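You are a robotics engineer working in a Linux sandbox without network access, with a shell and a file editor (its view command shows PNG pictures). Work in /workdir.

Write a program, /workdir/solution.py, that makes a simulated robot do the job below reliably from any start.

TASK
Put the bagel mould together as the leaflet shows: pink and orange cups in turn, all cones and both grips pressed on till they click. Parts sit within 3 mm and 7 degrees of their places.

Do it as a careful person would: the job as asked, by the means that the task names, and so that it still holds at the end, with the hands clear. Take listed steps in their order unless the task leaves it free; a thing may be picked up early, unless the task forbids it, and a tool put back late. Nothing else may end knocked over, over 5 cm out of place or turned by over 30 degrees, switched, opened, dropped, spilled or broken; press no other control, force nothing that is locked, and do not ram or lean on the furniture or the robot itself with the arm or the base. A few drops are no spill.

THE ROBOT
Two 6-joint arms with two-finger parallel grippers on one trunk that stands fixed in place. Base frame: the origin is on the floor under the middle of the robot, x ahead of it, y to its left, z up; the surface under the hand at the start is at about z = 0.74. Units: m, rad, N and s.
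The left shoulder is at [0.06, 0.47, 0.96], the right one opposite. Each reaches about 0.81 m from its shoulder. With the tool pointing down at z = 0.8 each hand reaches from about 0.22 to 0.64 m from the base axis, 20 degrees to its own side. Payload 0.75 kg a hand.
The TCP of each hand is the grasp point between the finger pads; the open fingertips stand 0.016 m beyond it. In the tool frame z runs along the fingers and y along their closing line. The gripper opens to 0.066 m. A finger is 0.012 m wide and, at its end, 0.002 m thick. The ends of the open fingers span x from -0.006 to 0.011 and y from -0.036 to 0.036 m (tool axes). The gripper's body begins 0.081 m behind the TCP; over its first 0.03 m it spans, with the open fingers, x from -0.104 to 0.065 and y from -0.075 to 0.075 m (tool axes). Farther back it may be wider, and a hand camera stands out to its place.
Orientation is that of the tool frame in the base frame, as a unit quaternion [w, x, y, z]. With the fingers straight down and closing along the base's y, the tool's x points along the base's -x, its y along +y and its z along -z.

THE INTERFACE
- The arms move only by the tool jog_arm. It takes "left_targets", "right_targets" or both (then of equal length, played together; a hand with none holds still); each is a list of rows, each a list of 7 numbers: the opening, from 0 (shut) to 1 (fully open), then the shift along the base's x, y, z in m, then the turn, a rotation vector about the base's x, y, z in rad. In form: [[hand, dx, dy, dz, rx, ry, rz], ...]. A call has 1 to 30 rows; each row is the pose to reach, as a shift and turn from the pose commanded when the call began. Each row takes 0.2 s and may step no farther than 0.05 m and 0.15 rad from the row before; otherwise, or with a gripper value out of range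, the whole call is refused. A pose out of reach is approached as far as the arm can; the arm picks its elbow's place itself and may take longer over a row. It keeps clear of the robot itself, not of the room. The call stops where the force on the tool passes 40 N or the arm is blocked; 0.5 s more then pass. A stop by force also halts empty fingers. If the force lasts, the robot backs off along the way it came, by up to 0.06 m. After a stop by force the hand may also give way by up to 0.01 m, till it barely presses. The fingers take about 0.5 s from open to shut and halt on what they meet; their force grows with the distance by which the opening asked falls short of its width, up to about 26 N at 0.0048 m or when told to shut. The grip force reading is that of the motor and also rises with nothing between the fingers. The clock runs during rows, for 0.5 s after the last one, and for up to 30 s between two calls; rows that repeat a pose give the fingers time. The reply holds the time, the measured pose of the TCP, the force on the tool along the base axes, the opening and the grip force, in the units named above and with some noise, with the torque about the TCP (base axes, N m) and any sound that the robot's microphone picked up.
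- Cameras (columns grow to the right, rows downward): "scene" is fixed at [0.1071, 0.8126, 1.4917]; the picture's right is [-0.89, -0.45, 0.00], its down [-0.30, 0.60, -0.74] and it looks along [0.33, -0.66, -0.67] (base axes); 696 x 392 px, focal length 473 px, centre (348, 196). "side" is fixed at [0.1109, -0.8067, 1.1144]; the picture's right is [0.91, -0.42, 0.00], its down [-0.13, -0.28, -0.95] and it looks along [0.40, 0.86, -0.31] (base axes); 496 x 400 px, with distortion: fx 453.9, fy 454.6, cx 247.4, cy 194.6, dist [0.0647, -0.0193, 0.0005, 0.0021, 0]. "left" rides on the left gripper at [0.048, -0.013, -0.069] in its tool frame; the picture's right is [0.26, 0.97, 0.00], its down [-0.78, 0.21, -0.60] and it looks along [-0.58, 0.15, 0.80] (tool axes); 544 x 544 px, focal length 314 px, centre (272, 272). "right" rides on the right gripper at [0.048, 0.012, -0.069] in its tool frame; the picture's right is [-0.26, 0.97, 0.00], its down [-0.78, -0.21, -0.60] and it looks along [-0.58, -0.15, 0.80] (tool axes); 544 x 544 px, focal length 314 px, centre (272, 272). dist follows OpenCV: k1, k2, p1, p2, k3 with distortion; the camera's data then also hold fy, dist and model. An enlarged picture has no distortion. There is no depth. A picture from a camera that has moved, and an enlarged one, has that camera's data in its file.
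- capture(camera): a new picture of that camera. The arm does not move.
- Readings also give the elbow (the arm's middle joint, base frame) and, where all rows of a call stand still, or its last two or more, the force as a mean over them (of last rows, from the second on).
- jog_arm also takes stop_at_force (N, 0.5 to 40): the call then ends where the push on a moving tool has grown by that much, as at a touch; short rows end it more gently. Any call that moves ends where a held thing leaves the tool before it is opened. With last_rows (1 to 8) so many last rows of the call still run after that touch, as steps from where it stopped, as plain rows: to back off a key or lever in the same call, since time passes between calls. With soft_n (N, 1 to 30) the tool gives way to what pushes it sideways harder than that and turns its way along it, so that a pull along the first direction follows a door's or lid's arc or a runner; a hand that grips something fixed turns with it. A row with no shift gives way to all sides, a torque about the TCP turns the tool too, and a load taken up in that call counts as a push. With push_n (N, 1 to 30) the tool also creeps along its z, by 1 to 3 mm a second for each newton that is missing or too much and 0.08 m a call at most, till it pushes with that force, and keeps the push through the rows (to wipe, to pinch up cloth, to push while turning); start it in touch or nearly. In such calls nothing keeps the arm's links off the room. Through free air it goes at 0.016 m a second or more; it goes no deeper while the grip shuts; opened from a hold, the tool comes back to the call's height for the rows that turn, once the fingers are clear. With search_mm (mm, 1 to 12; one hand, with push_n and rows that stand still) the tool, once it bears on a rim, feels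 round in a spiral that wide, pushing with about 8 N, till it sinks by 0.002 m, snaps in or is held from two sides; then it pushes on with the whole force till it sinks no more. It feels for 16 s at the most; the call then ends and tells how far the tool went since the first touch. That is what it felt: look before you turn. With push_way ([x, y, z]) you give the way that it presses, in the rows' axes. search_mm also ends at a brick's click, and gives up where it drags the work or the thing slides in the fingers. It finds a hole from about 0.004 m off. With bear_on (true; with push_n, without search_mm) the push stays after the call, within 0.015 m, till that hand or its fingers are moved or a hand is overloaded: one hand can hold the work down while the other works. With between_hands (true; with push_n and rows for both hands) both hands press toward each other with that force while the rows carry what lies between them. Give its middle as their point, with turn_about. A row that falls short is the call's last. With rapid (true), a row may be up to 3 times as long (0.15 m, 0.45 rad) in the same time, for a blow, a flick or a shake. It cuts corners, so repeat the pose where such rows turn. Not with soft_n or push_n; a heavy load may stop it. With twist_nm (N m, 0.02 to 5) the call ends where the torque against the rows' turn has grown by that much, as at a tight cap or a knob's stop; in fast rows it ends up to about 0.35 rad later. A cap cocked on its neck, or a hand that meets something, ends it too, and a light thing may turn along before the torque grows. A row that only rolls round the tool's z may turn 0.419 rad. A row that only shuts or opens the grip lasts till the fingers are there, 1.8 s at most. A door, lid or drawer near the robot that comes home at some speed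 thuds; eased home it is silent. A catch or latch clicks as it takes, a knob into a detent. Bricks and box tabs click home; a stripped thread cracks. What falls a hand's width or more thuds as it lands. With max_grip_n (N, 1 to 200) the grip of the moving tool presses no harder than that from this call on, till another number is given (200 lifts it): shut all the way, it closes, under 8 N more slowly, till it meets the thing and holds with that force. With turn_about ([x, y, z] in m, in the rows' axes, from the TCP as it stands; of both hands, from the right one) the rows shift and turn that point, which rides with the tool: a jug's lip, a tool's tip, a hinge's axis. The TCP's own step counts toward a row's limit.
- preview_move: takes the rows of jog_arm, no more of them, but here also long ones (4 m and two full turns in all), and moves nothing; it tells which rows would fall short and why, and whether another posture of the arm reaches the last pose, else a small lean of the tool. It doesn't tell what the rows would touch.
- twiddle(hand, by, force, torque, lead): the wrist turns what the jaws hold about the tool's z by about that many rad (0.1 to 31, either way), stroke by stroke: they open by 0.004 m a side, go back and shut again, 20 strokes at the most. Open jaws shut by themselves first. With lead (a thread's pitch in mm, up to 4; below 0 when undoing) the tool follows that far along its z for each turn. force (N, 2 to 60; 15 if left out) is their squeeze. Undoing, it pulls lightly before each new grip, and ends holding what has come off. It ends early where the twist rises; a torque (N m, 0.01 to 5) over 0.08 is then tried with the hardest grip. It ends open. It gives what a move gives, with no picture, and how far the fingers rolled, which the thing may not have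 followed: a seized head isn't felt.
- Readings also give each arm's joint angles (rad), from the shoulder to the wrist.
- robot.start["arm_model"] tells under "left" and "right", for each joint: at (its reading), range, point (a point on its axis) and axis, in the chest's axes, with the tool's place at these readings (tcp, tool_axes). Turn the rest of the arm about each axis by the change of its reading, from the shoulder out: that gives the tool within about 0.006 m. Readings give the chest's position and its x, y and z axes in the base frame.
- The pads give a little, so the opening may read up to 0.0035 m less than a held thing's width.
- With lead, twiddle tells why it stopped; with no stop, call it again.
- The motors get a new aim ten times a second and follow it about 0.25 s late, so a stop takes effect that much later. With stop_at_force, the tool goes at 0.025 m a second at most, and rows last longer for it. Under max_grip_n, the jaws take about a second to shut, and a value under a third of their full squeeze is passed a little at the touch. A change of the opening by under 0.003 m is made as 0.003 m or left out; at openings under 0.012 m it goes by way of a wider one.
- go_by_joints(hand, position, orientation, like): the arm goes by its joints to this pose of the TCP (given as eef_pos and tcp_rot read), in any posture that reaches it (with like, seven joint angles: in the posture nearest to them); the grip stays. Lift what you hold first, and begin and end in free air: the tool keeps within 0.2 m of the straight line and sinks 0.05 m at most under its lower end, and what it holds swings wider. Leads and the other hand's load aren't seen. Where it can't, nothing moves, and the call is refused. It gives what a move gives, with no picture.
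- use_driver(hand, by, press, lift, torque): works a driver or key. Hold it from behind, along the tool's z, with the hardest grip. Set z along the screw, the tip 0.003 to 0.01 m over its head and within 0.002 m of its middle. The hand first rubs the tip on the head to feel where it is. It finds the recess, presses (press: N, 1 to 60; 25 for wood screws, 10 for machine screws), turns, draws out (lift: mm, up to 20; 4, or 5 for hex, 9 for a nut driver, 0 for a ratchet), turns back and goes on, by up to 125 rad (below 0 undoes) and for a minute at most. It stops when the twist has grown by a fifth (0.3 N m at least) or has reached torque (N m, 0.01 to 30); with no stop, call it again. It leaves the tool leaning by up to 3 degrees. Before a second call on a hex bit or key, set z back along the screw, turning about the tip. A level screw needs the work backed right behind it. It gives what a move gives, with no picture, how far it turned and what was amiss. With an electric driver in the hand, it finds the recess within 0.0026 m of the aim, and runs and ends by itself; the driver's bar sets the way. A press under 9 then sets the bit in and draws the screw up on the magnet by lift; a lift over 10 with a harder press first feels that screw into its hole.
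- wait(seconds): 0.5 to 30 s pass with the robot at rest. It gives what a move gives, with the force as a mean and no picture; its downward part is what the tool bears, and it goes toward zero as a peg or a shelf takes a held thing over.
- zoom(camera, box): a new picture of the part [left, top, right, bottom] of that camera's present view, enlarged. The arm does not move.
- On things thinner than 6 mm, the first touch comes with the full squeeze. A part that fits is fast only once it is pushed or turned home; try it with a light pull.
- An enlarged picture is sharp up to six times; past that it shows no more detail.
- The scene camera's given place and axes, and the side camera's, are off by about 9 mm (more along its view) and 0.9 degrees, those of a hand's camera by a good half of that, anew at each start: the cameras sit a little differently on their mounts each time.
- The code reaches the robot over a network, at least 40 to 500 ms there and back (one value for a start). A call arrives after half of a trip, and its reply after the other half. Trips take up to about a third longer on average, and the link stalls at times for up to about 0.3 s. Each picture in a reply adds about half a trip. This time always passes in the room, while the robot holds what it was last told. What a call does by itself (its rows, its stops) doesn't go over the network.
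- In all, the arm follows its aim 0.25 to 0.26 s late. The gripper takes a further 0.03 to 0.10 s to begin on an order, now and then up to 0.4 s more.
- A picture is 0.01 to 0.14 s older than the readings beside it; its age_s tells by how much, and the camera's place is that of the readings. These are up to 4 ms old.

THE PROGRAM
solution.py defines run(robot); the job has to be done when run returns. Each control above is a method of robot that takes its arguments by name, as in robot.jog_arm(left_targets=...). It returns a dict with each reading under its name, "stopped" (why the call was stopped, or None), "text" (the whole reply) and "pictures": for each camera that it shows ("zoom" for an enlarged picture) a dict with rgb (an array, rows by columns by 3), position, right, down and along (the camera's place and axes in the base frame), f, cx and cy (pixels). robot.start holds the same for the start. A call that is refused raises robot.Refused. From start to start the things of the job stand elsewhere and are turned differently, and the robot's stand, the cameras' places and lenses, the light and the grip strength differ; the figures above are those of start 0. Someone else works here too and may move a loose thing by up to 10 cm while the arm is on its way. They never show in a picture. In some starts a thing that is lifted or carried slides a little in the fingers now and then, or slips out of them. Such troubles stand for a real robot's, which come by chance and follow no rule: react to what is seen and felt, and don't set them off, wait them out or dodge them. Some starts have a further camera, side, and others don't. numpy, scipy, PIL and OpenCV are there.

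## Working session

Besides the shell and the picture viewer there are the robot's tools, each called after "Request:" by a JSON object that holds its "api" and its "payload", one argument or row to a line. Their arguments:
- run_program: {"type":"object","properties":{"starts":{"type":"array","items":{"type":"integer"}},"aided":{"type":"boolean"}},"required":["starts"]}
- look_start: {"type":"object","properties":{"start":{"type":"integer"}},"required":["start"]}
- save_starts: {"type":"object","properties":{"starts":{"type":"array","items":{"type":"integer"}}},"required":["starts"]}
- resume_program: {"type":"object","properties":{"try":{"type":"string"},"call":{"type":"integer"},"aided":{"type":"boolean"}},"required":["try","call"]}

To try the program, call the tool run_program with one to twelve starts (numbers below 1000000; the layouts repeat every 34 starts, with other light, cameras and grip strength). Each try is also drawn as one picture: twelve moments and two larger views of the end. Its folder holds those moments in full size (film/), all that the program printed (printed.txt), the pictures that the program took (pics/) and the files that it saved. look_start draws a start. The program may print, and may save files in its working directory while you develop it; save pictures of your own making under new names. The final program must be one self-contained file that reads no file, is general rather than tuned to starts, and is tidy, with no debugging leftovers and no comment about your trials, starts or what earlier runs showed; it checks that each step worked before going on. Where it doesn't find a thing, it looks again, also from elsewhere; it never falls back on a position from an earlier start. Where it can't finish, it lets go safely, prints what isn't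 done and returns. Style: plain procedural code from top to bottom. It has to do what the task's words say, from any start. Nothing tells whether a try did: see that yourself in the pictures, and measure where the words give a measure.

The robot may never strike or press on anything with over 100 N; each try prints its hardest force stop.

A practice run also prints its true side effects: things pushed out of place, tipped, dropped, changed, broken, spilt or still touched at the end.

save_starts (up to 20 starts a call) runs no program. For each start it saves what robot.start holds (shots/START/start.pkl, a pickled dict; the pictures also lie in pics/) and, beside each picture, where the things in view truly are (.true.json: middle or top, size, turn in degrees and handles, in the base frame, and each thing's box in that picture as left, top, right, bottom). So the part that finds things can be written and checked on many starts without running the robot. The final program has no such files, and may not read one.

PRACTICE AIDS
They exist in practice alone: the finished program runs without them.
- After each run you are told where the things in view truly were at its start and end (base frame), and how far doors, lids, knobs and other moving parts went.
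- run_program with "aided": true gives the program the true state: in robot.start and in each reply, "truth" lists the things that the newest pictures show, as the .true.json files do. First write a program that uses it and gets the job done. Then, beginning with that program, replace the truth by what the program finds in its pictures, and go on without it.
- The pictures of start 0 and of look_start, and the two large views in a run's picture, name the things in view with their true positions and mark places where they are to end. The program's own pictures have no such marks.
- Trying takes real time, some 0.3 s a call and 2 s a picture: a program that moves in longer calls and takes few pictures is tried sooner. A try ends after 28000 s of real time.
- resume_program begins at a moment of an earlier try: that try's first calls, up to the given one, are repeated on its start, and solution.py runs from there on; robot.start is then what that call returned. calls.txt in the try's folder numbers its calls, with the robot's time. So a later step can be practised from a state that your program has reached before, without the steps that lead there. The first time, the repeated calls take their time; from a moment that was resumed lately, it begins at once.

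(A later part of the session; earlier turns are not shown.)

View /workdir/v/a.jpg

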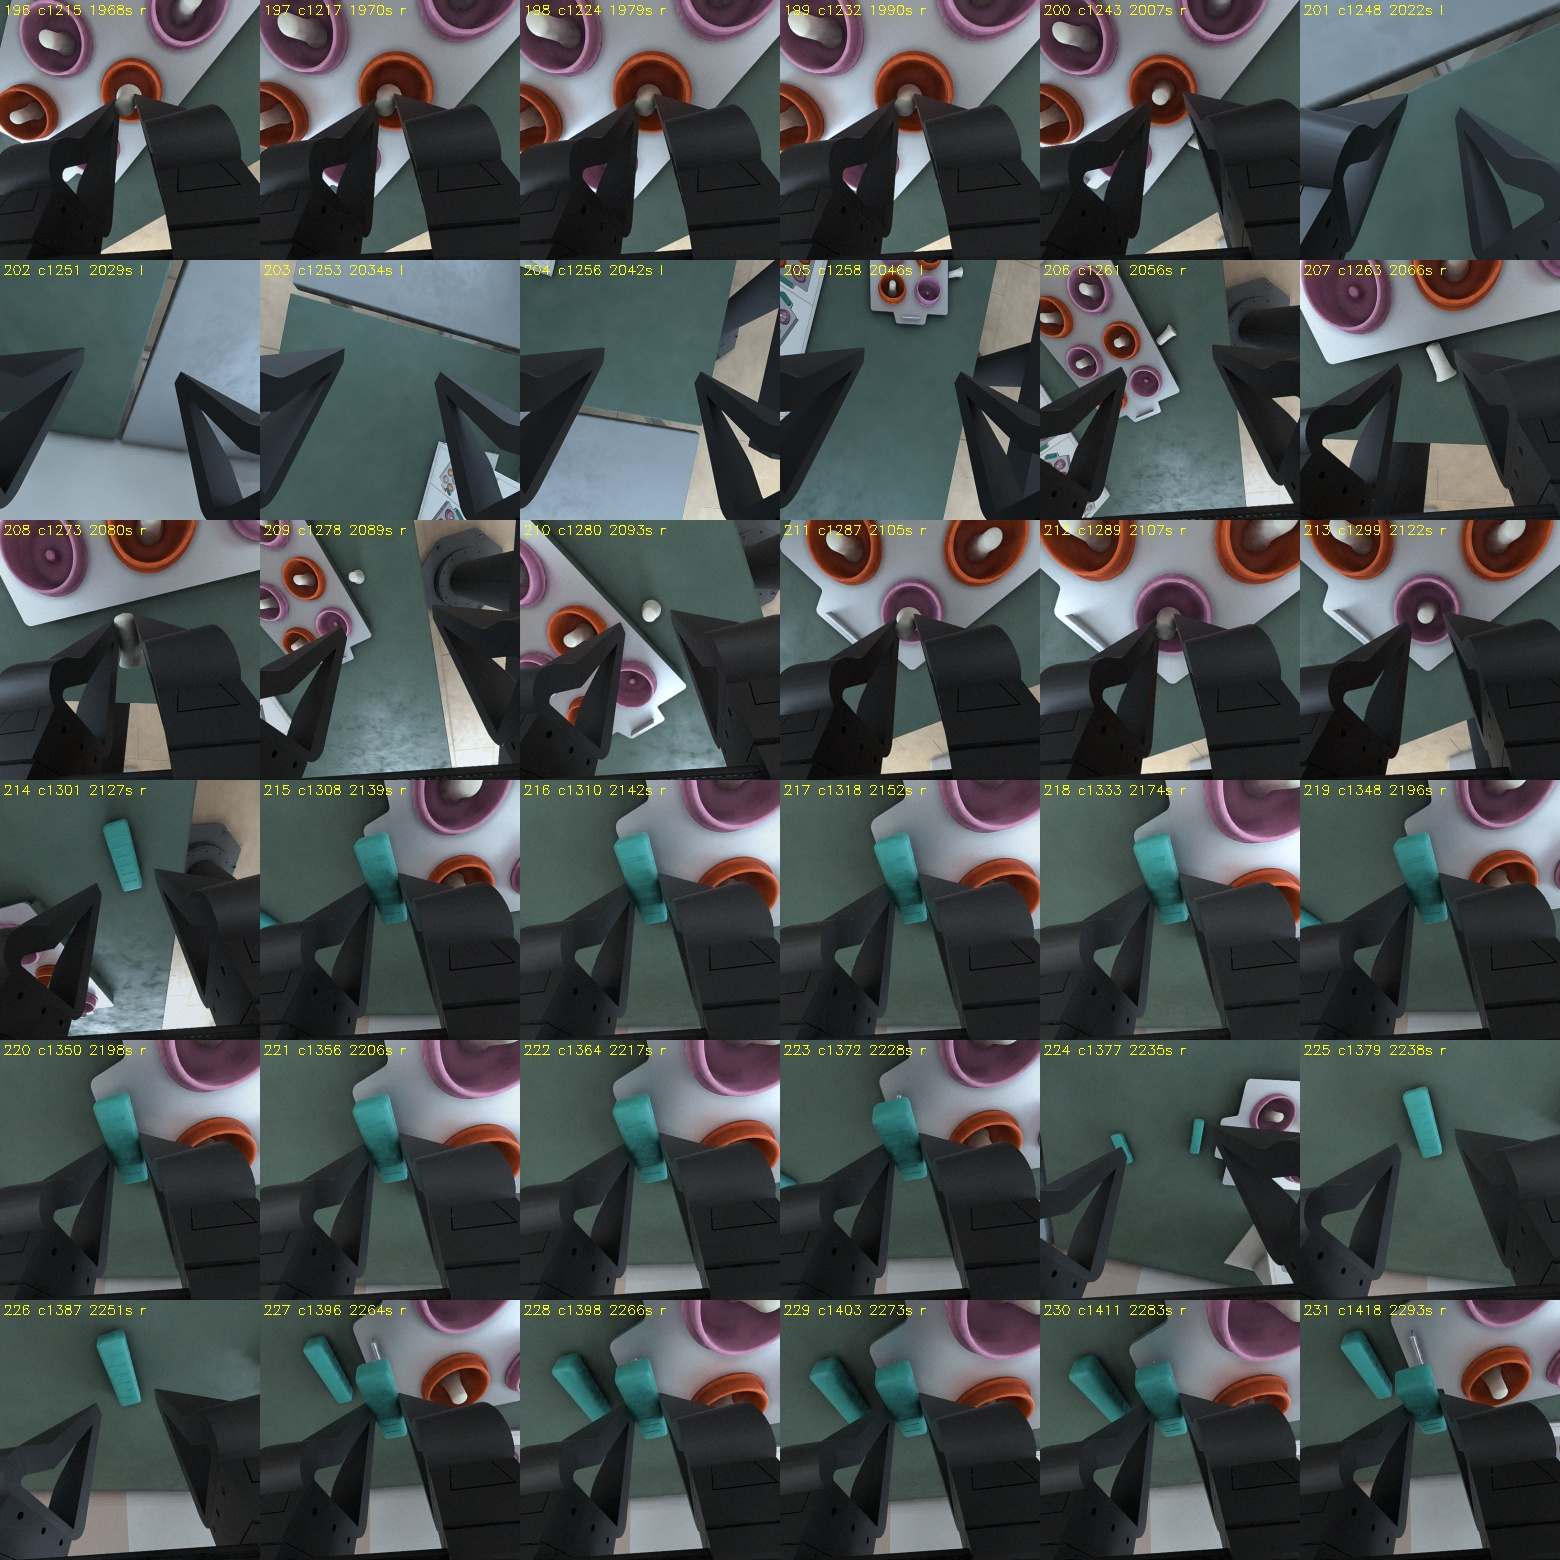

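```bash
cd /workdir/dev; grep -l "search_mm\|soft_n\|push_n" *.py ../runs/*/solution.py; cat mkres.py devtools.py guard.py; head -c 600 res.py; grep -n "AIM grip\|PLAN grip" ../runs/020_start112/notes.txt ../runs/021_start130/notes.txt ../runs/021_start124/notes.txt ../runs/021_start132/notes.txt ../runs/022_start137/notes.txt | cut -c1-190
```

```text
../runs/013_start5/solution.py
# mkres.py name call limit_s : writes res.py, which continues from the state at that picture (resume at call-1)
exec(open('/workdir/dev/lab.py').read())
import base64,zlib
name,call,lim=sys.argv[1],int(sys.argv[2]),float(sys.argv[3]); rp=replay(name)
sn=next(s for s in rp['snaps'] if s['call']==call); a,w=sn['state']; w=dict(w,**rp['maps']); w['reserved']=w['reserved']*0
blob=base64.b64encode(zlib.compress(pickle.dumps((a,w),2))).decode()
open('res.py','w').write('''
import pickle as _p, base64 as _b, zlib as _z
def run(robot):
    get_ready(robot); a, w = _p.loads(_z.decompress(_b.b64decode(%r))); arms.update(a); world.update(w); link["views"] = 5000
    end = link["time"] + %f; world["changed at"] = None
    view = take_view(%r); note_frame(view); note_parts(view)
    for seat in world["seats"]: seat["tries"] = 0
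    while open_seats() and link["time"] < end: work_toward(open_seats()[0])
    print(missing())
'''%(blob,lim,sn['view']['hand']))
import pickle as _pk, time as _tm
LOG = []
class _Spy:
    def __init__(self, robot):
        self._r = robot; self.start = robot.start; self.Refused = robot.Refused; self.n = 0
    def __getattr__(self, name):
        f = getattr(self._r, name)
        def g(**kw):
            t = _tm.time(); r = f(**kw); self.n += 1
            e = {k: v for k, v in r.items() if k != 'pictures'}
            e['pictures'] = {c: {k: v for k, v in p.items() if k != 'rgb'} for c, p in r['pictures'].items()}
            e['real'] = _tm.time() - t
            LOG.append((name, kw, e))
            return r
        return g
_run = run
def run(robot):
    _pk.dump({k: v for k, v in robot.start.items() if k != 'pictures'}, open('start.pkl', 'wb'))
    t = _tm.time(); spy = _Spy(robot)
    try:
        _run(spy)
    finally:
        _pk.dump(LOG, open('log.pkl', 'wb'))
        print('real', round(_tm.time() - t), 'in calls', round(sum(e[2]['real'] for e in LOG)), 'calls', len(LOG), 'cpu', round(_tm.process_time()))
import faulthandler as _fh, sys as _sys
_fh.dump_traceback_later(LIMIT_S, exit=True, file=open('hang.txt', 'w'))

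import pickle as _p, base64 as _b, zlib as _z
def run(robot):
    get_ready(robot); a, w = _p.loads(_z.decompress(_b.b64decode('eJzs2wmcZAWdH3CYUVG8r/W+FfFevBWhRBQUFLR1BQ/UAQYbRKB6ZkDUUVAOuQXlvi+VG0G8OCZ5b7PJbnY3m2ySzV5JNpvdZDd3srmPzavXRXcPOENXV1X/6tX7/vz4ZWa6qt6r//9V1a8GPWnN5u4Oux78qB122OHo9Uds7O64ubtm14N3qn577BFHbFi/cUN37WHHbPricSe+/rOHHTu3/vVf3HT0xiPXzc2tO3Hnz86tP+zYYzZsnNt02Madu4+av9nOxxw+/9Puo/ff4dTuYw6r7nb4+sM27Lz+mN4vdu7udPCO1YMf2n3swY/pHXPdxiOP2a37uNO6O890H3969wkz3Sfuuv+O+z/m1O6T+g94+MYTj6vu9+SD11S3P+Lt3aec8a3Tu0+d6T5t1/3X1o/1ru7TDzjggP3+ukrN/jts7D7j0DNmdzp4n+qnz3zKO15wXPGD8prigfLOX3l../runs/020_start112/notes.txt:698:806/1115s PLAN grip right [606.5 -330.7] (0.02, 0.45, 0.0) 1.33 mount [592.0 -203.3]
../runs/020_start112/notes.txt:710:823/1147s AIM grip right 594.74 -204.12 770.34 592.78 -204.59 755.81 2.35 -0.23 -4.42 0.20 1.77
../runs/020_start112/notes.txt:718:829/1153s AIM grip right 595.85 -205.77 765.22 593.14 -204.94 756.08 -0.97 -8.00 -10.18 0.21 1.78
../runs/020_start112/notes.txt:725:834/1157s AIM grip right 593.30 -205.15 765.70 592.99 -204.92 756.14 -0.65 2.43 -0.54 0.21 1.78
../runs/020_start112/notes.txt:736:844/1168s AIM grip right 596.52 -203.53 772.73 593.30 -204.51 756.06 5.46 -15.19 -9.55 0.21 1.78
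../runs/020_start112/notes.txt:745:852/1176s AIM grip right 596.37 -206.29 765.16 593.37 -204.84 755.76 4.33 -1.05 -9.90 0.22 1.78
../runs/020_start112/notes.txt:754:860/1184s AIM grip right 595.53 -206.16 765.36 593.42 -204.86 755.99 -4.83 0.45 -0.99 0.22 1.78
../runs/020_start112/notes.txt:764:869/1193s AIM grip right 595.37 -204.16 770.71 592.90 -204.58 755.87 7.17 -8.13 -5.48 0.21 1.78
../runs/020_start112/notes.txt:771:874/1198s AIM grip right 594.23 -205.39 765.63 592.97 -204.59 756.02 0.72 6.85 -5.02 0.21 1.77
../runs/020_start112/notes.txt:779:880/1204s AIM grip right 594.58 -206.45 765.31 593.05 -204.87 755.96 -2.81 1.00 0.13 0.21 1.78
../runs/020_start112/notes.txt:789:895/1221s PLAN grip right [539.0 -300.4] (0.02, -0.3, 0.0) 1.37 mount [593.0 -204.9]
../runs/020_start112/notes.txt:799:908/1239s AIM grip right 595.16 -200.54 770.93 593.04 -201.78 754.80 3.37 -11.68 -0.55 -2.95 1.76
../runs/020_start112/notes.txt:807:917/1248s PLAN grip right [637.0 -510.6] (0.02, -0.3, 0.0) 1.51 stand [380.0 40.0]
../runs/020_start112/notes.txt:818:936/1274s PLAN grip left [380.4 39.4] (0.02, 0.45, 0.0) 1.20 mount [534.7 86.3]
../runs/020_start112/notes.txt:829:951/1301s AIM grip left 536.15 87.65 774.12 534.91 87.86 755.59 -3.25 -5.70 9.02 0.20 1.76
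../runs/021_start130/notes.txt:385:517/774s PLAN grip right [382.4 -161.9] (0.02, 0.25, 0.0) 1.12 mount [349.0 -48.5]
../runs/021_start130/notes.txt:394:528/790s AIM grip right 349.71 -46.23 772.72 349.22 -46.88 755.70 17.76 -7.51 18.10 -1.16 0.41
../runs/021_start130/notes.txt:401:534/795s AIM grip right 349.96 -46.74 771.16 349.20 -46.66 755.65 11.29 -4.54 3.25 -1.16 0.41
../runs/021_start130/notes.txt:413:548/810s PLAN grip right [420.9 -291.4] (0.02, 0.25, 0.0) 4.69 stand [360.0 -160.0]
../runs/021_start130/notes.txt:421:564/833s PLAN grip left [359.6 -159.3] (0.02, -0.8, 0.0) 3.09 mount [618.1 72.3]
../runs/021_start130/notes.txt:432:580/861s AIM grip left 618.77 70.19 769.50 617.93 74.32 756.28 -1.48 -0.38 -25.70 2.02 0.45
../runs/021_start130/notes.txt:441:588/868s AIM grip left 617.52 72.45 766.16 617.76 75.04 756.41 -3.22 -4.33 -7.26 2.03 0.46
../runs/021_start130/notes.txt:450:596/876s AIM grip left 617.09 73.90 766.18 617.82 75.18 756.37 -4.09 2.34 -0.97 2.03 0.46
../runs/021_start130/notes.txt:460:605/885s AIM grip left 619.49 72.17 771.78 617.99 74.57 755.98 0.76 -5.31 -14.41 2.02 0.45
../runs/021_start130/notes.txt:467:611/891s AIM grip left 617.66 72.97 765.99 617.69 75.27 756.23 -4.27 -4.04 0.50 2.02 0.46
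../runs/021_start130/notes.txt:476:619/898s AIM grip left 616.44 74.74 766.28 617.76 75.20 756.34 5.50 -0.94 -2.41 2.02 0.46
../runs/021_start130/notes.txt:488:628/908s AIM grip left 619.51 69.35 776.11 618.90 71.78 755.86 -9.23 -11.74 -6.77 2.00 0.44
../runs/021_start124/notes.txt:434:545/913s PLAN grip right [462.2 -232.5] (0.02, 0.25, 0.0) 1.08 mount [513.9 -137.2]
../runs/021_start124/notes.txt:445:558/929s AIM grip right 515.43 -133.35 773.89 513.64 -137.34 755.11 11.53 -11.62 -6.96 -0.10 1.47
../runs/021_start124/notes.txt:454:566/938s AIM grip right 511.56 -138.16 764.34 512.94 -136.98 755.15 -3.02 6.64 3.94 -0.11 1.46
../runs/021_start124/notes.txt:463:574/948s AIM grip right 513.86 -135.82 764.79 512.84 -137.53 755.00 3.29 2.34 -6.03 -0.11 1.46
../runs/021_start124/notes.txt:473:583/958s AIM grip right 514.92 -137.45 773.01 513.02 -138.37 755.21 6.55 -5.36 -10.66 -0.10 1.47
../runs/021_start124/notes.txt:484:596/974s PLAN grip right [394.4 -303.1] (0.02, 0.25, 0.0) 1.27 stand [380.0 20.0]
../runs/021_start124/notes.txt:493:614/1007s PLAN grip left [380.8 21.1] (0.02, 0.25, 0.0) 1.17 mount [544.4 155.5]
../runs/021_start124/notes.txt:502:628/1033s AIM grip left 546.28 157.04 772.80 545.43 155.23 755.76 -0.89 4.01 -3.71 -0.10 1.47
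../runs/021_start132/notes.txt:3:56/152s PLAN grip right [736.7 -319.3] (0.02, 0.62, 0.44) 4.41 stand [520.0 -420.0]
../runs/021_start132/notes.txt:405:534/886s PLAN grip right [519.9 -421.3] (0.02, 0.62, 0.0) 1.45 mount [595.6 -56.4]
../runs/021_start132/notes.txt:416:545/903s AIM grip right 599.03 -53.66 770.70 595.71 -55.55 755.16 15.16 -4.87 18.89 1.15 2.71
../runs/021_start132/notes.txt:430:560/921s PLAN grip right [407.2 -294.9] (0.02, -0.3, 0.0) 1.53 mount [325.1 63.0]
../runs/021_start132/notes.txt:439:572/945s AIM grip right 326.72 69.91 772.10 325.66 68.74 755.71 19.19 -6.04 -2.08 -2.01 2.71
../runs/021_start132/notes.txt:446:577/950s AIM grip right 326.78 69.08 766.32 325.47 68.35 755.81 15.83 -5.22 -13.69 -2.00 2.72
../runs/021_start132/notes.txt:455:585/959s AIM grip right 324.77 65.19 761.31 324.27 65.11 756.28 -8.17 3.14 -16.05 -1.99 2.73
../runs/021_start132/notes.txt:466:596/972s AIM grip right 325.90 67.33 776.46 324.45 64.76 755.90 12.60 -4.08 -0.01 -1.99 2.73
../runs/022_start137/notes.txt:483:664/1049s PLAN grip right [348.8 -268.5] (0.02, 0.0, 0.0) 1.12 mount [481.8 -155.0]
../runs/022_start137/notes.txt:494:678/1070s AIM grip right 485.73 -157.90 770.68 482.36 -156.84 756.91 -1.79 -5.30 -7.00 -3.08 1.64
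../runs/022_start137/notes.txt:503:686/1078s AIM grip right 480.15 -158.14 761.80 480.85 -158.71 756.58 -8.28 6.58 6.36 -3.08 1.63
../runs/022_start137/notes.txt:511:692/1085s AIM grip right 480.71 -159.55 765.14 480.47 -158.59 756.73 -2.07 0.51 1.50 -3.09 1.63
../runs/022_start137/notes.txt:522:703/1097s AIM grip right 482.99 -156.85 771.22 480.60 -158.44 757.11 5.40 -6.63 -5.86 -3.08 1.63
../runs/022_start137/notes.txt:533:715/1111s PLAN grip right [628.6 -348.1] (0.02, 0.25, 0.0) 1.33 stand [320.0 0.0]
../runs/022_start137/notes.txt:542:732/1141s PLAN grip left [320.0 0.1] (0.02, 0.0, 0.0) 1.13 mount [464.2 133.9]
../runs/022_start137/notes.txt:553:745/1162s AIM grip left 470.75 134.83 776.35 467.93 136.32 757.00 -13.58 -19.25 2.29 -3.10 1.61
```

```bash
cd /workdir/runs; grep -n -B12 -A12 "search_mm" 013_start5/solution.py | cut -c1-200 | head -80; cat 013_start5/printed.txt | cut -c1-400 | head -60; sed -n 698,790p 020_start112/notes.txt | cut -c1-150 | grep -v "hold\|frame"
```

```text
1-import numpy as np
2-def run(robot):
3-    s = robot.start
4-    hand = min(("left", "right"), key=lambda h: s[h + "_finger_gap"])
5-    print(hand, s[hand + "_eef_pos"], s[hand + "_force"], s[hand + "_finger_gap"], s["time_s"])
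6:    r = robot.jog_arm(**{hand + "_targets": [[0.0] * 7] * 3}, push_n=16, search_mm=3, push_way=[0, 0, -1])
7-    print(r["text"])
8-    print(np.array(r[hand + "_eef_pos"]) - s[hand + "_eef_pos"])
9-    r = robot.jog_arm(**{hand + "_targets": [[0.0] * 7] * 3})
10-    print(np.array(r[hand + "_eef_pos"]) - s[hand + "_eef_pos"], r[hand + "_force"], r.get("heard"))
11-    robot.capture(camera=hand)
right [0.5445, -0.177, 0.7859] [-1.6, -0.8, 9.0] 0.0191 798.0
time_s: 814.8
left_eef_pos: [0.36, 0.4711, 1.0195]
left_tcp_rot: [0.026, -0.002, 1.0, -0.001]
left_force: [1.0, 0.1, -0.5]
left_mean force: [1.31, -0.05, -0.23]
left_wrist_torque: [-0.03, -0.01, 0.0]
left_finger_gap: 0.0254
left_grasp_force: 0.0
left_joint angles: [-0.005, -0.216, 0.0, 1.944, 0.002, 1.363, -0.002]
left_elbow: [0.0541, 0.47, 1.266]
right_eef_pos: [0.5449, -0.1782, 0.7856]
right_tcp_rot: [-0.001, -0.068, 0.998, 0.017]
right_force: [10.4, 7.8, 10.9]
right_mean force: [0.55, 0.4, 9.64]
right_wrist_torque: [-0.09, 0.18, -0.01]
right_finger_gap: 0.0191
right_grasp_force: 26.2
right_joint angles: [0.531, 0.962, 0.0, 0.942, 0.033, 1.229, 0.384]
right_elbow: [0.301, -0.3281, 1.0829]
right joints allow a turn about the tool's z of: [2.618, -3.316]
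the right tool went since the first touch: [0.0004, -0.0011, -0.0001]
chest position: [0.0001, 0.0, 0.9599]
chest axes: [[1.0, 0.0, 0.0001], [0.0, 1.0, -0.0002], [-0.0001, 0.0002, 1.0]]
[ 0.0004 -0.0012 -0.0003]
[-1.0e-04 -2.1e-03 -4.0e-04] [6.3, 5.3, 10.4] None
806/1115s PLAN grip right [606.5 -330.7] (0.02, 0.45, 0.0) 1.33 mount [592.0 -203.3]
809/1125s seen [-3.6 1.3 -1.8] 0.89
810/1126s settle [-1.7 -1.1 1.3 -0.3 3.4 -2.4]
811/1128s settle [0.7 -1.5 1.1 -2.1 -7.2 -5.4]
812/1129s settle [0.7 -1.5 1.1 -2.1 -7.6 -4.5]
813/1130s settle [0.4 -0.4 1.1 -2.1 -7.6 -2.5]
814/1131s down [1.2 -0.5 -2.1 -3.8 -2.9 0.6] [2.6 0.0 0.5]
816/1133s gap 18.50
823/1147s AIM grip right 594.74 -204.12 770.34 592.78 -204.59 755.81 2.35 -0.23 -4.42 0.20 1.77
823/1147s settle [1.5 -0.0 0.6 2.2 -10.7 3.6]
824/1148s settle [1.0 -1.4 0.1 0.0 -6.1 -6.7]
825/1149s settle [-0.3 -0.2 -2.0 -0.1 0.1 -0.7]
826/1150s in [-0.5 -0.2 -9.3 0.7 -2.2 1.4] [-4.0 -1.6 2.5] False
827/1152s in [-1.3 -0.6 -9.8 0.2 -0.4 0.5] [-6.4 -3.6 5.7] False
829/1153s AIM grip right 595.85 -205.77 765.22 593.14 -204.94 756.08 -0.97 -8.00 -10.18 0.21 1.78
829/1153s settle [-0.1 -0.1 6.0 5.9 -3.9 8.5]
830/1154s settle [0.1 -0.5 0.8 1.6 2.9 4.4]
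831/1155s in [1.6 -0.8 -8.6 -3.4 4.9 0.6] [-4.5 -3.1 6.0] False
832/1156s in [1.7 -0.5 -8.0 -0.9 1.9 1.7] [-5.0 -2.8 9.3] False
834/1157s AIM grip right 593.30 -205.15 765.70 592.99 -204.92 756.14 -0.65 2.43 -0.54 0.21 1.78
834/1157s settle [2.3 -0.6 5.2 5.1 -13.6 -1.1]
835/1159s settle [0.4 -0.3 2.9 5.8 -7.4 -1.9]
836/1160s settle [0.1 -0.3 2.7 6.1 -5.0 -3.4]
837/1161s settle [-0.3 -0.1 1.0 7.1 -6.1 0.2]
838/1162s in [-1.2 -1.2 -8.3 1.5 -1.3 -0.1] [-2.6 -1.7 7.1] False
839/1163s in [-2.2 -1.4 -8.4 2.0 -0.4 2.1] [-7.4 -3.0 10.8] False
844/1168s AIM grip right 596.52 -203.53 772.73 593.30 -204.51 756.06 5.46 -15.19 -9.55 0.21 1.78
844/1168s settle [1.3 0.2 -1.7 -0.9 4.7 8.2]
845/1169s settle [1.3 -0.9 0.6 -5.2 1.1 -1.4]
846/1170s settle [-0.6 0.5 -0.5 -5.0 6.8 -1.2]
847/1171s settle [-0.6 0.5 1.9 -3.1 3.3 -1.2]
849/1174s in [-1.0 -0.4 -8.6 0.7 6.4 -2.5] [-1.7 -0.3 3.3] False
850/1175s in [-1.3 -0.6 -8.7 -0.9 7.9 -2.0] [-5.4 -3.2 7.4] False
852/1176s AIM grip right 596.37 -206.29 765.16 593.37 -204.84 755.76 4.33 -1.05 -9.90 0.22 1.78
852/1176s settle [-1.5 0.9 5.1 0.3 -8.9 8.1]
853/1177s settle [0.8 -0.0 2.9 4.1 -12.3 5.2]
854/1178s settle [0.1 -0.5 2.5 2.8 -7.8 1.9]
855/1179s settle [0.1 -0.5 1.3 1.8 -6.0 1.9]
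857/1182s in [-0.6 -0.4 -9.6 4.1 0.3 -0.2] [-1.5 -0.1 2.2] False
858/1182s in [-1.0 -0.5 -9.6 4.5 3.6 -3.9] [-3.0 -2.3 5.6] False
860/1184s AIM grip right 595.53 -206.16 765.36 593.42 -204.86 755.99 -4.83 0.45 -0.99 0.22 1.78
860/1184s settle [0.5 -0.7 5.1 8.4 -10.2 -1.4]
861/1185s settle [1.1 -0.5 0.1 -1.4 -7.3 2.0]
862/1186s settle [-0.0 0.3 -0.3 2.4 -2.3 -7.7]
863/1188s in [0.0 -0.3 -8.7 -0.7 3.5 -9.4] [1.2 0.2 7.4] False
864/1189s in [-0.6 0.0 -9.0 1.2 7.2 -10.5] [0.9 0.2 10.3] False
869/1193s AIM grip right 595.37 -204.16 770.71 592.90 -204.58 755.87 7.17 -8.13 -5.48 0.21 1.78
869/1193s settle [1.1 0.2 0.3 -3.2 -3.2 3.7]
870/1194s settle [-0.3 -0.2 -0.5 -4.0 5.4 -0.4]
871/1196s in [0.2 -1.1 -8.8 -1.9 3.3 -0.6] [-0.3 -0.5 5.7] False
872/1196s in [-0.1 -1.3 -9.2 -2.4 4.1 -0.6] [-2.8 -2.5 6.0] False
874/1198s AIM grip right 594.23 -205.39 765.63 592.97 -204.59 756.02 0.72 6.85 -5.02 0.21 1.77
874/1198s settle [0.6 -1.0 5.2 3.7 -17.9 3.3]
875/1199s settle [-0.6 -0.6 1.1 3.8 -6.1 0.3]
876/1200s settle [0.2 -0.2 1.5 5.7 -10.7 1.5]
877/1201s in [0.9 1.2 -8.9 4.5 -7.8 5.5] [-0.8 -0.4 5.2] False
878/1203s in [0.1 0.9 -9.3 3.1 -3.7 5.7] [-2.0 -1.3 8.2] False
880/1204s AIM grip right 594.58 -206.45 765.31 593.05 -204.87 755.96 -2.81 1.00 0.13 0.21 1.78
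880/1204s settle [2.1 0.9 6.4 9.3 -13.4 -2.5]
881/1205s settle [2.0 0.4 5.6 7.5 -8.3 -3.4]
882/1206s settle [0.6 -0.2 3.4 2.5 -4.0 3.7]
883/1207s settle [0.0 -0.6 2.4 0.3 -1.8 4.3]
885/1210s in [-1.8 -0.7 -8.9 3.2 1.3 -1.9] [-5.8 -2.2 4.8] False
886/1210s in [-2.6 -0.8 -9.1 4.8 0.1 -0.6] [-7.7 -3.8 6.9] False
892/1218s put True True [0.9 0.3 0.6 2.9 -2.5 -2.3] [-2.0 -0.6 1.7]
895/1221s PLAN grip right [539.0 -300.4] (0.02, -0.3, 0.0) 1.37 mount [593.0 -204.9]
897/1224s seen [0.7 -1.4 -0.3] 0.87
```

```bash
cd /workdir/dev; cat > v3.py <<'E'
import glob,re,sys,numpy as np
K=sys.argv[1]
for d in sorted(sum((glob.glob('/workdir/runs/%s*'%a) for a in sys.argv[2:]),[])):
    try: N=open(d+'/notes.txt').read().split('\n')
    except FileNotFoundError: continue
    out=[]; kind=None
    for l in N:
        w=l.split()
        if len(w)<2: continue
        v=[float(x) for x in re.findall(r'-?\d+\.\d+',l)]
        if w[1]=='PLAN':
            kind,h=w[2],w[3]
            if kind==K and 'mount' in l: out.append('\n%s %s %s %5.2f'%(d.split('/')[-1][:3],d.split('start')[-1],h[0],v[3]))
        if kind==K:
            if w[1]=='AIM': out.append('|'); hd=v[-2]+np.pi
            if w[1] in('in','on'):
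                c,s=np.cos(hd),np.sin(hd); al,ac=-(v[0]*c+v[1]*s),-(-v[0]*s+v[1]*c)
                out.append(('(%.1f,%.1f,%.0f;%d)' if w[1]=='in' else 'OK[%.1f,%.1f,%.0f;%d]')%(al,ac,-v[2],v[5]))
    print(' '.join(out),end='')
E
python3 v3.py grip 016 020 021 022 | cut -c1-330
```

```text
016 64 r  0.62 | (0.6,-0.2,7;2) (1.0,-0.0,4;1) OK[1.4,0.5,2;1]
016 67 r  0.25 | (0.7,0.3,8;-6) (1.3,0.2,6;-7) OK[0.5,0.5,2;-1] 
016 67 l  0.00 | (-0.9,-0.2,8;1) (-0.9,-0.2,6;1) OK[0.0,-0.7,0;0]
016 70 r  0.62 | (1.1,-1.1,8;0) (0.9,-1.3,7;-3) OK[0.3,-1.9,2;-1] 
016 70 l  0.25 | (1.0,0.4,6;3) OK[-0.2,0.6,1;2]
016 75 r  0.25 | (-1.4,0.2,10;-3) (-1.5,0.1,10;-2) | (1.1,0.7,2;-4) OK[-1.2,-0.6,2;4] 
016 75 l  0.00 | (-1.2,1.4,8;0) (-1.2,1.4,8;0) | (-0.7,0.1,8;-1) (-0.7,0.1,6;-1) OK[0.1,-0.5,0;2]
016 78 r  0.00 | (-0.7,0.3,6;4) (-1.2,0.2,6;4) OK[-1.0,0.2,2;-6] 
016 78 l  0.45 | (-0.6,1.2,9;5) (0.3,-0.1,3;6) OK[-1.2,0.1,2;0]
016 81 r  0.25 | (0.0,0.2,6;-4) (0.5,0.4,5;-4) OK[0.4,-0.3,1;5] 
016 81 l  0.45 | (0.0,-1.3,6;15) OK[1.1,-0.0,2;0]
016 84 r  0.25 | (0.3,0.5,5;4) OK[-0.7,-0.9,2;0] 
016 84 l  0.25 | (-0.6,0.2,9;6) (1.0,0.2,5;4) OK[0.4,0.3,1;-5]
016 87 r  0.25 | (-1.0,-1.1,9;0) (-0.8,-0.8,8;0) | (0.9,0.8,6;2) OK[-0.2,-0.6,2;0] 
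016 87 l  0.25 | (0.8,-0.5,5;1) OK[-0.1,0.3,1;-5]
016 90 r  0.25 | (1.1,0.5,4;0) OK[0.0,-0.1,2;1] 
016 90 l  0.45 | (0.4,0.1,8;-2) (-0.7,0.5,8;-2) | (-0.4,0.4,8;-7) (0.6,0.6,4;-6) OK[0.4,0.9,1;-2]
016 93 r  0.25 | (-0.5,-0.1,8;3) (-0.7,-0.2,5;3) OK[-1.4,-0.9,2;0] 
016 93 r  0.62 | (-0.5,0.0,8;-4) (1.1,0.4,2;-3) OK[0.8,-0.3,1;-4]
020 112 r  0.45 | (-0.5,-0.1,9;1) (-1.4,-0.3,10;0) | (1.4,-1.1,9;0) (1.6,-0.8,8;1) | (-1.4,-0.9,8;0) (-2.4,-0.9,8;2) | (-1.1,-0.2,9;-2) (-1.4,-0.3,9;-2) | (-0.7,-0.3,10;0) (-1.1,-0.3,10;-3) | (-0.1,-0.3,9;-9) (-0.6,0.1,9;-10) | (-0.0,-1.1,9;0) (-0.4,-1.3,9;0) | (1.1,1.0,9;5) (0.3,0.9,9;5) | (-1.9,-0.3,9;-1) (-2.7,-0.2,9;0) 
020 112 r -0.30 | (-0.3,0.4,5;-2) OK[0.7,1.2,4;-2] 
020 112 l  0.45 | (0.5,0.1,7;-1) (0.6,-0.4,5;-2) OK[-0.1,0.5,2;0]
020 116 r  0.45 | (0.4,-2.6,9;-4) (-0.6,-2.7,10;-6) | (0.3,0.7,10;0) (2.1,0.4,6;-2) OK[1.8,0.7,1;0] 
020 116 l  0.25 | (-0.9,0.9,7;0) (-1.2,0.9,7;-1) OK[-0.1,-0.0,0;2]
021 124 r  0.25 | (-1.3,-0.9,9;-1) (-1.0,-0.8,8;-1) | (-0.7,-1.5,10;0) (-0.9,-1.4,9;0) | (-0.1,1.9,10;-2) (0.6,1.5,9;-5) | (-0.4,0.7,5;5) OK[-0.4,-0.3,1;-5] 
021 124 l  0.25 | (-0.9,0.3,8;2) (0.4,-0.2,4;1) OK[-0.0,-0.0,1;1]
021 125 r  0.45 | (-0.3,-0.6,10;4) (0.2,-1.4,9;1) | (-0.2,1.8,6;2) (-0.1,1.6,6;2) OK[-0.8,1.7,2;7] 
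021 125 l  0.25 | (0.1,-0.3,7;-1) (-0.1,-0.0,5;0) OK[-0.2,-0.0,1;1]
021 126 r  0.00 | (-1.0,0.8,4;1) OK[-0.7,0.1,1;2] 
021 126 l  0.25 | (0.9,-0.8,5;0) OK[-0.9,0.2,2;0]
021 127 r  0.25 | (-1.0,0.0,8;0) (-1.8,-0.8,4;1) OK[-2.6,-0.1,1;0] 
021 127 r  0.62 | (-0.5,-0.1,8;4) (-1.4,-0.5,8;1) | (0.8,-0.2,7;-1) (0.8,-0.3,6;-1) OK[1.0,-0.2,1;-2]
021 128 r  0.25 | (0.4,0.5,7;-2) (1.0,-0.1,6;-4) OK[1.1,0.3,-0;-2] 
021 128 r  0.62 | (-0.0,-1.7,9;-1) (-0.0,-3.2,10;-5) | (-0.6,-0.5,8;-2) (-0.9,0.1,6;0) OK[0.2,-1.1,1;-6]
021 129 r  0.00 | (-0.2,0.9,9;4) (-1.9,1.3,5;3) OK[-0.3,1.0,1;-6] 
021 129 l  0.25 | (-0.3,0.7,9;0) (0.9,1.3,2;3) OK[-1.7,1.9,3;-3]
021 130 r  0.25 | | (-0.8,-0.1,10;1) (-1.5,1.0,4;-3) OK[-0.1,0.6,2;-1] 
021 130 l -0.80 | (0.9,0.7,11;23) (0.5,0.4,10;19) | (0.9,-0.7,11;3) (0.6,-1.0,9;2) | (0.0,-1.0,9;2) (0.1,-1.1,9;-1) | | (1.3,0.2,11;11) (0.4,-0.2,8;6) | (1.7,0.5,9;-2) (1.7,0.5,9;-2) | (-0.6,0.1,8;1) (-0.6,0.1,5;0) OK[0.1,0.7,2;1]
021 131 r  0.45 | (-0.6,-1.1,9;1) (1.3,-0.8,2;1) OK[-0.9,-1.4,2;-1] 
021 131 l  0.00 | | (-0.1,-0.4,12;0) (-0.8,0.0,8;0) | (-0.1,0.6,8;2) (0.8,0.3,9;1) | (-0.2,-0.1,6;3) OK[0.2,-0.3,2;0]
021 132 r  0.62 | (-0.0,0.1,5;-10) OK[-1.6,0.1,1;2] 
021 132 r -0.30 | (0.9,0.2,8;3) (0.7,0.3,7;1) | (-0.7,-0.3,9;1) (0.5,-0.3,10;1) | (0.3,-0.6,9;4) (1.3,-0.4,9;5) | (-0.5,1.0,6;3) OK[-0.1,0.5,1;2]
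021 133 r  0.25 | (-1.4,-0.1,6;0) OK[-1.0,0.3,3;1] 
021 133 l  0.25 | (0.8,0.2,4;5) OK[-0.7,0.4,1;-2]
021 134 r  0.25 | (1.0,0.5,6;-1) (1.3,0.2,6;-1) OK[0.0,0.6,2;-2] 
021 134 l  0.45 | (0.2,0.6,7;0) (0.5,0.6,4;0) OK[0.1,0.2,1;-1]
021 135 r  0.25 | (-0.0,-0.2,7;3) (-0.0,-0.3,5;2) OK[-0.2,-0.1,1;0] 
021 135 l  0.00 | (-0.8,0.5,4;-7) OK[-0.2,-0.1,1;2]
022 129 r  0.25 | (-0.1,-0.2,9;0) (1.3,-0.3,4;-3) OK[0.3,-1.1,2;0] 
022 129 l  0.25 | (-0.4,0.8,9;3) (0.6,0.8,4;5) OK[0.3,1.8,2;0]
022 133 r  0.00 | (-1.4,1.0,10;2) (-1.4,1.0,10;2) | (0.6,-1.2,7;1) (1.6,0.0,3;4) OK[-0.0,-1.5,3;3] 
022 133 l  0.25 | (0.0,0.3,7;0) (1.0,0.8,5;2) OK[0.4,0.4,2;-1]
022 136 l  0.62 | (0.6,-0.3,4;2) OK[-0.0,-0.5,1;1] 
022 136 l -0.30 | (-0.2,0.5,7;-1) (-1.4,0.4,2;-1) OK[-0.6,-0.2,3;-1]
022 137 r  0.00 | (1.1,-0.3,9;0) (0.9,0.1,8;0) | (-0.8,-0.6,9;1) (-1.2,-0.8,8;1) | (0.8,-0.1,8;-1) (1.0,0.0,7;-1) | (-0.7,-0.1,8;-3) (-0.9,-0.1,6;-1) OK[-2.6,-0.6,-1;2] 
022 137 l  0.00 | (-0.2,0.0,6;4) OK[1.0,-0.1,1;0]
022 138 r  0.25 | (-1.4,-0.6,9;2) (-1.4,-0.6,9;2) | (0.8,0.6,4;-1) OK[0.2,-0.7,1;-5] 
022 138 l  0.00 | | (0.2,0.2,8;-1) (-0.1,0.4,4;-1) OK[0.8,-0.5,0;-2]
022 139 l  0.62 | (-0.2,-1.3,8;6) (0.4,-1.4,6;6) OK[-0.1,-0.4,2;-1] 
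022 139 r  0.45 | (1.2,-0.2,7;0) (0.9,0.0,4;1) OK[-0.4,0.1,1;-2]
```

```bash
cd /workdir/runs; for f in */notes.txt; do if grep -q "LOST" $f && ! grep -q FORCED $f; then echo "== $f"; grep -B4 -A3 "LOST" $f | grep -v settle | cut -c1-150; fi; done | head -150; grep -l "slipped" */printed.txt | tr '\n' ' '
```

```text
== 012_start8/notes.txt
86/178s put True False [-3.0 0.9 -6.1 7.4 14.4 -3.3] [-6.9 1.4 20.1]
89/182s slid? [2.5 0.2 -0.8 -1.1 -0.4 0.0] 0.47 0.99
89/182s hold [2.5 0.2 -0.6 -4.8 -1.6 0.3] 0.47 0.85
92/186s put True False [-4.9 -1.1 -6.8 2.3 22.3 -2.5] [1.3 2.2 15.8]
96/191s LOST 0.00 [548.5 439.4 803.2]
96/191s SEARCH [548.5 439.4 740.0]
99/198s PLAN pink left [406.9 305.7] (0.058, 0.62, 0.0) 0.37 mount [480.2 -51.5]
101/201s seen [-0.4 0.4 0.2] 0.81
== 016_start64/notes.txt
153/314s down [-0.6 0.3 1.8 -0.4 2.1 -1.9] [1.5 0.4 2.6]
155/317s gap 52.20
158/323s slid? [5.1 -0.9 3.2 0.2 0.1 -0.4] 0.07 61.15
158/323s hold [0.8 -0.3 0.7 0.6 0.2 -2.2] 0.00 0.00
160/326s LOST 0.00 [478.6 206.3 812.3]
160/326s SEARCH [478.6 206.3 740.0]
163/333s PLAN orange left [392.2 212.7] (0.058, 0.45, 0.0) 0.15 mount [444.4 -32.6]
165/336s seen [-1.1 -0.4 -1.4] 0.87
== 016_start75/notes.txt
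50/131s down [0.5 0.6 0.0 0.4 -5.0 0.0] [-7.1 -3.6 0.9]
52/133s gap 18.40
54/135s hold [1.1 -0.1 0.5 -14.6 -5.9 15.0] 0.93 0.70
56/145s LOST 0.00 [597.0 -329.8 813.1]
56/145s SEARCH [597.0 -329.8 740.0]
59/151s PLAN pink left [308.8 434.8] (0.058, 0.45, 0.0) 0.19 mount [572.7 84.6]
62/159s seen [-0.7 1.0 0.1] 0.88
== 016_start81/notes.txt
443/720s down [1.6 0.2 0.0 -1.2 -1.0 -3.3] [-3.9 0.1 1.0]
445/722s gap 13.00
447/724s slid? [-2.2 0.7 -0.6 -3.9 -63.0 22.3] 0.85 1.20
447/724s hold [-2.2 0.7 -0.6 -3.9 -63.0 22.3] 0.85 0.63
448/727s LOST 0.00 [421.9 -280.5 818.6]
448/727s SEARCH [421.9 -280.5 740.0]
450/731s PLAN cone right [385.5 -291.9] (0.0135, 0.62, 0.0) 0.43 mount [477.1 56.6]
452/734s seen [-0.5 0.5 0.1] 0.70
== 021_start125/notes.txt
360/569s gap 13.10
362/571s hold [-1.4 0.1 1.6 -0.3 2.8 0.9] 0.89 0.37
364/575s hold [-0.1 -0.0 0.1 -0.9 -0.6 2.3] 0.88 0.37
365/577s put True False [-1.4 -1.7 -11.1 -1.7 9.5 -3.2] [-1.1 -1.0 2.8]
365/577s LOST 0.00 [424.4 -180.4 770.1]
365/577s SEARCH [424.4 -180.4 740.0]
367/582s PLAN cone right [403.1 -199.2] (0.0135, 0.7, 0.0) 1.16 stand [300.0 80.0]
369/587s seen [0.5 -0.0 0.3] 0.79
== 021_start129/notes.txt
140/257s slid? [-2.2 0.4 3.0 -0.3 -1.3 -0.2] 0.23 0.95
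140/257s hold [-2.0 0.1 2.5 -1.2 -3.2 -0.5] 0.24 0.79
141/257s slid? [-2.2 0.4 3.0 -0.3 -1.3 -0.2] 0.23 0.95
141/257s hold [-2.0 0.2 2.5 -1.2 -3.1 -0.6] 0.24 0.79
144/264s LOST 0.00 [334.2 74.5 814.4]
144/264s SEARCH [334.2 74.5 740.0]
157/296s askew cup [556.7 26.5 744.2] [28.6 176.2 -44.9] 0.50 1.00 [554.5 32.0 756.3] [22.0 179.6 -92.8] 0.54 1.00 [554.3 36.8 768.4] [43.7 127.6 125.
160/307s askew cup [558.7 27.9 743.6] [53.3 180.1 -30.8] 0.66 1.00 [555.0 31.9 756.2] [44.5 173.9 130.0] 0.68 1.00 [551.9 36.0 768.3] [31.6 137.4 133.
--
276/602s down [0.1 0.5 -1.4 3.2 2.2 3.7] [1.1 -1.2 1.5]
278/604s gap 54.60
280/606s slid? [4.6 -0.0 8.8 -0.2 0.4 0.2] 0.13 1.62
280/606s hold [-2.0 -0.3 0.3 1.2 0.5 -0.4] 0.09 0.74
282/610s LOST 0.00 [440.2 266.7 809.6]
282/610s SEARCH [440.2 266.7 740.0]
295/642s askew cup [557.4 26.9 743.4] [72.0 179.8 87.3] 0.61 0.86 [553.1 31.0 755.2] [51.6 135.8 108.9] 0.55 0.82 [544.7 37.4 765.5] [16.8 126.5 91.6]
298/652s askew cup [561.5 27.5 744.3] [53.3 79.9 50.6] 0.56 1.00 [555.1 29.6 755.9] [49.5 100.8 102.9] 0.50 1.00 [551.4 31.7 768.6] [55.5 75.4 -143.2]
== 021_start131/notes.txt
83/199s down [0.2 -0.3 2.5 -1.4 -1.5 -1.6] [-2.8 2.8 2.4]
85/202s gap 53.60
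89/211s slid? [-8.6 0.6 0.8 0.1 0.3 -0.4] 0.20 1.13
89/211s hold [-4.5 0.1 -2.3 -0.2 -3.4 -0.3] 0.16 0.67
91/215s LOST 0.00 [537.1 310.3 810.9]
91/215s SEARCH [537.1 310.3 740.0]
94/223s askew cup [556.8 68.1 746.5] [-82.6 -18.3 1.6] 0.89 0.69 [552.9 78.9 756.4] [6.1 20.3 5.5] 0.99 0.64 [548.9 90.7 767.4] [102.2 59.2 -23.7] 0.9
94/223s PLAN pink left [553.3 78.8] (0.058, 0.45, 0.0) 0.15 stand [560.0 420.0]
== 021_start133/notes.txt
201/363s down [0.7 0.6 1.3 0.2 -7.6 -0.7] [-2.6 -0.4 0.8]
203/365s gap 53.80
206/371s slid? [-2.1 -2.0 15.3 -0.2 0.4 0.5] 0.21 2.14
206/371s hold [-2.1 -2.0 15.3 -0.2 0.4 0.5] 0.21 0.86
208/374s LOST 0.00 [476.9 209.3 807.1]
208/374s SEARCH [476.9 209.3 740.0]
224/418s askew cup [464.1 -19.0 745.1] [415.8 -128.9 2.8] 0.96 1.00 [466.0 -12.2 756.5] [447.9 -120.2 -86.0] 0.97 1.00 [467.8 -5.1 768.5] [456.8 -111.
224/418s PLAN orange right [463.8 -19.0] (0.058, 0.25, 0.0) 0.16 stand [500.0 -520.0]
021_start125/printed.txt 021_start129/printed.txt 021_start131/printed.txt 021_start133/printed.txt 022_start129/printed.txt 022_start133/printed.txt 022_start136/printed.txt 022_start137/printed.txt 022_start138/printed.txt 022_start139/printed.txt 024_start143/printed.txt 024_start147/printed.txt 024_start150/printed.txt 
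```

```bash
cd /workdir/dev; cat > v4.py <<'E'
import glob,re,sys,numpy as np
from scipy.optimize import minimize
from scipy.special import ndtr
R=[]
for d in sorted(sum((glob.glob('/workdir/runs/%s*'%a) for a in sys.argv[1:]),[])):
    try: N=open(d+'/notes.txt').read().split('\n')
    except FileNotFoundError: continue
    kind=None; cones=[]; cur=None
    for l in N:
        w=l.split()
        if len(w)<2: continue
        v=[float(x) for x in re.findall(r'-?\d+\.\d+',l)]
        if w[1]=='PLAN': kind,h=w[2],w[3]
        if w[1]=='AIM' and kind=='cone': cones.append(v[3:5])
        if kind=='grip' and cones:
            if w[1]=='AIM':
                hd=v[-2]+np.pi; ax=np.array([np.cos(v[-1]),np.sin(v[-1])]); ax*=np.sign(ax@(np.array(v[3:5])-np.mean(cones,0))); cur=None
                al=np.array([np.cos(hd),np.sin(hd)]); ac=np.array([-al[1],al[0]])
            if w[1]=='in':
                m=-np.array(v[:2])
                if cur is None or cur[6]>10.0:
                    if cur is not None: R.pop()
                    cur=[h=='right',m@al,m@ac,m@ax,0,ac@ax,-v[2]]; R.append(cur)
            if w[1]=='on': cur[4]=1
R=np.array(R,float); print(len(R),R[:,4].mean())
for h in (0,1):
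    for s in (-1,1):
        k=(R[:,0]==h)&(np.sign(R[:,5])==s); 
        if k.any(): print('lr'[h],'outward is across',s,k.sum(),'ok',R[k,4].mean().round(2),'across ok/fail',R[k&(R[:,4]==1),2].mean().round(2),R[k&(R[:,4]==0),2].mean().round(2))
sd=2*R[:,0]-1
def nll(p,mode):
    c=R[:,2]-{'hand':p[0]*sd,'out':p[0]*np.sign(R[:,5]),'same':p[0]+0*sd,'none':0*sd}[mode]; a=R[:,1]-p[1]
    P=(ndtr((p[2]-c)/p[3])-ndtr((-p[2]-c)/p[3]))*(ndtr((p[4]-a)/.9)-ndtr((-p[4]-a)/.9)); P=np.clip(P,1e-3,1-1e-3)
    return -(R[:,4]*np.log(P)+(1-R[:,4])*np.log(1-P)).sum()
for mode in('none','hand','out','same'):
    r=minimize(nll,[0,0,1,.6,2],args=(mode,),method='Nelder-Mead'); print(mode,r.fun.round(1),r.x.round(2))
E
python3 v4.py 012 014 015 016 017 018 020 021 022
```

```text
268 0.33955223880597013
l outward is across -1 84 ok 0.33 across ok/fail 0.21 0.15
l outward is across 1 62 ok 0.21 across ok/fail 0.11 -0.03
r outward is across -1 34 ok 0.62 across ok/fail 0.07 0.93
r outward is across 1 88 ok 0.33 across ok/fail 0.16 -1.08
none 144.6 [0.38 0.21 1.03 0.98 1.2 ]
hand 144.6 [0.03 0.2  1.03 0.99 1.19]
out 144.5 [0.08 0.2  1.04 0.99 1.19]
same 139.4 [0.46 0.24 0.93 0.82 1.33]
```

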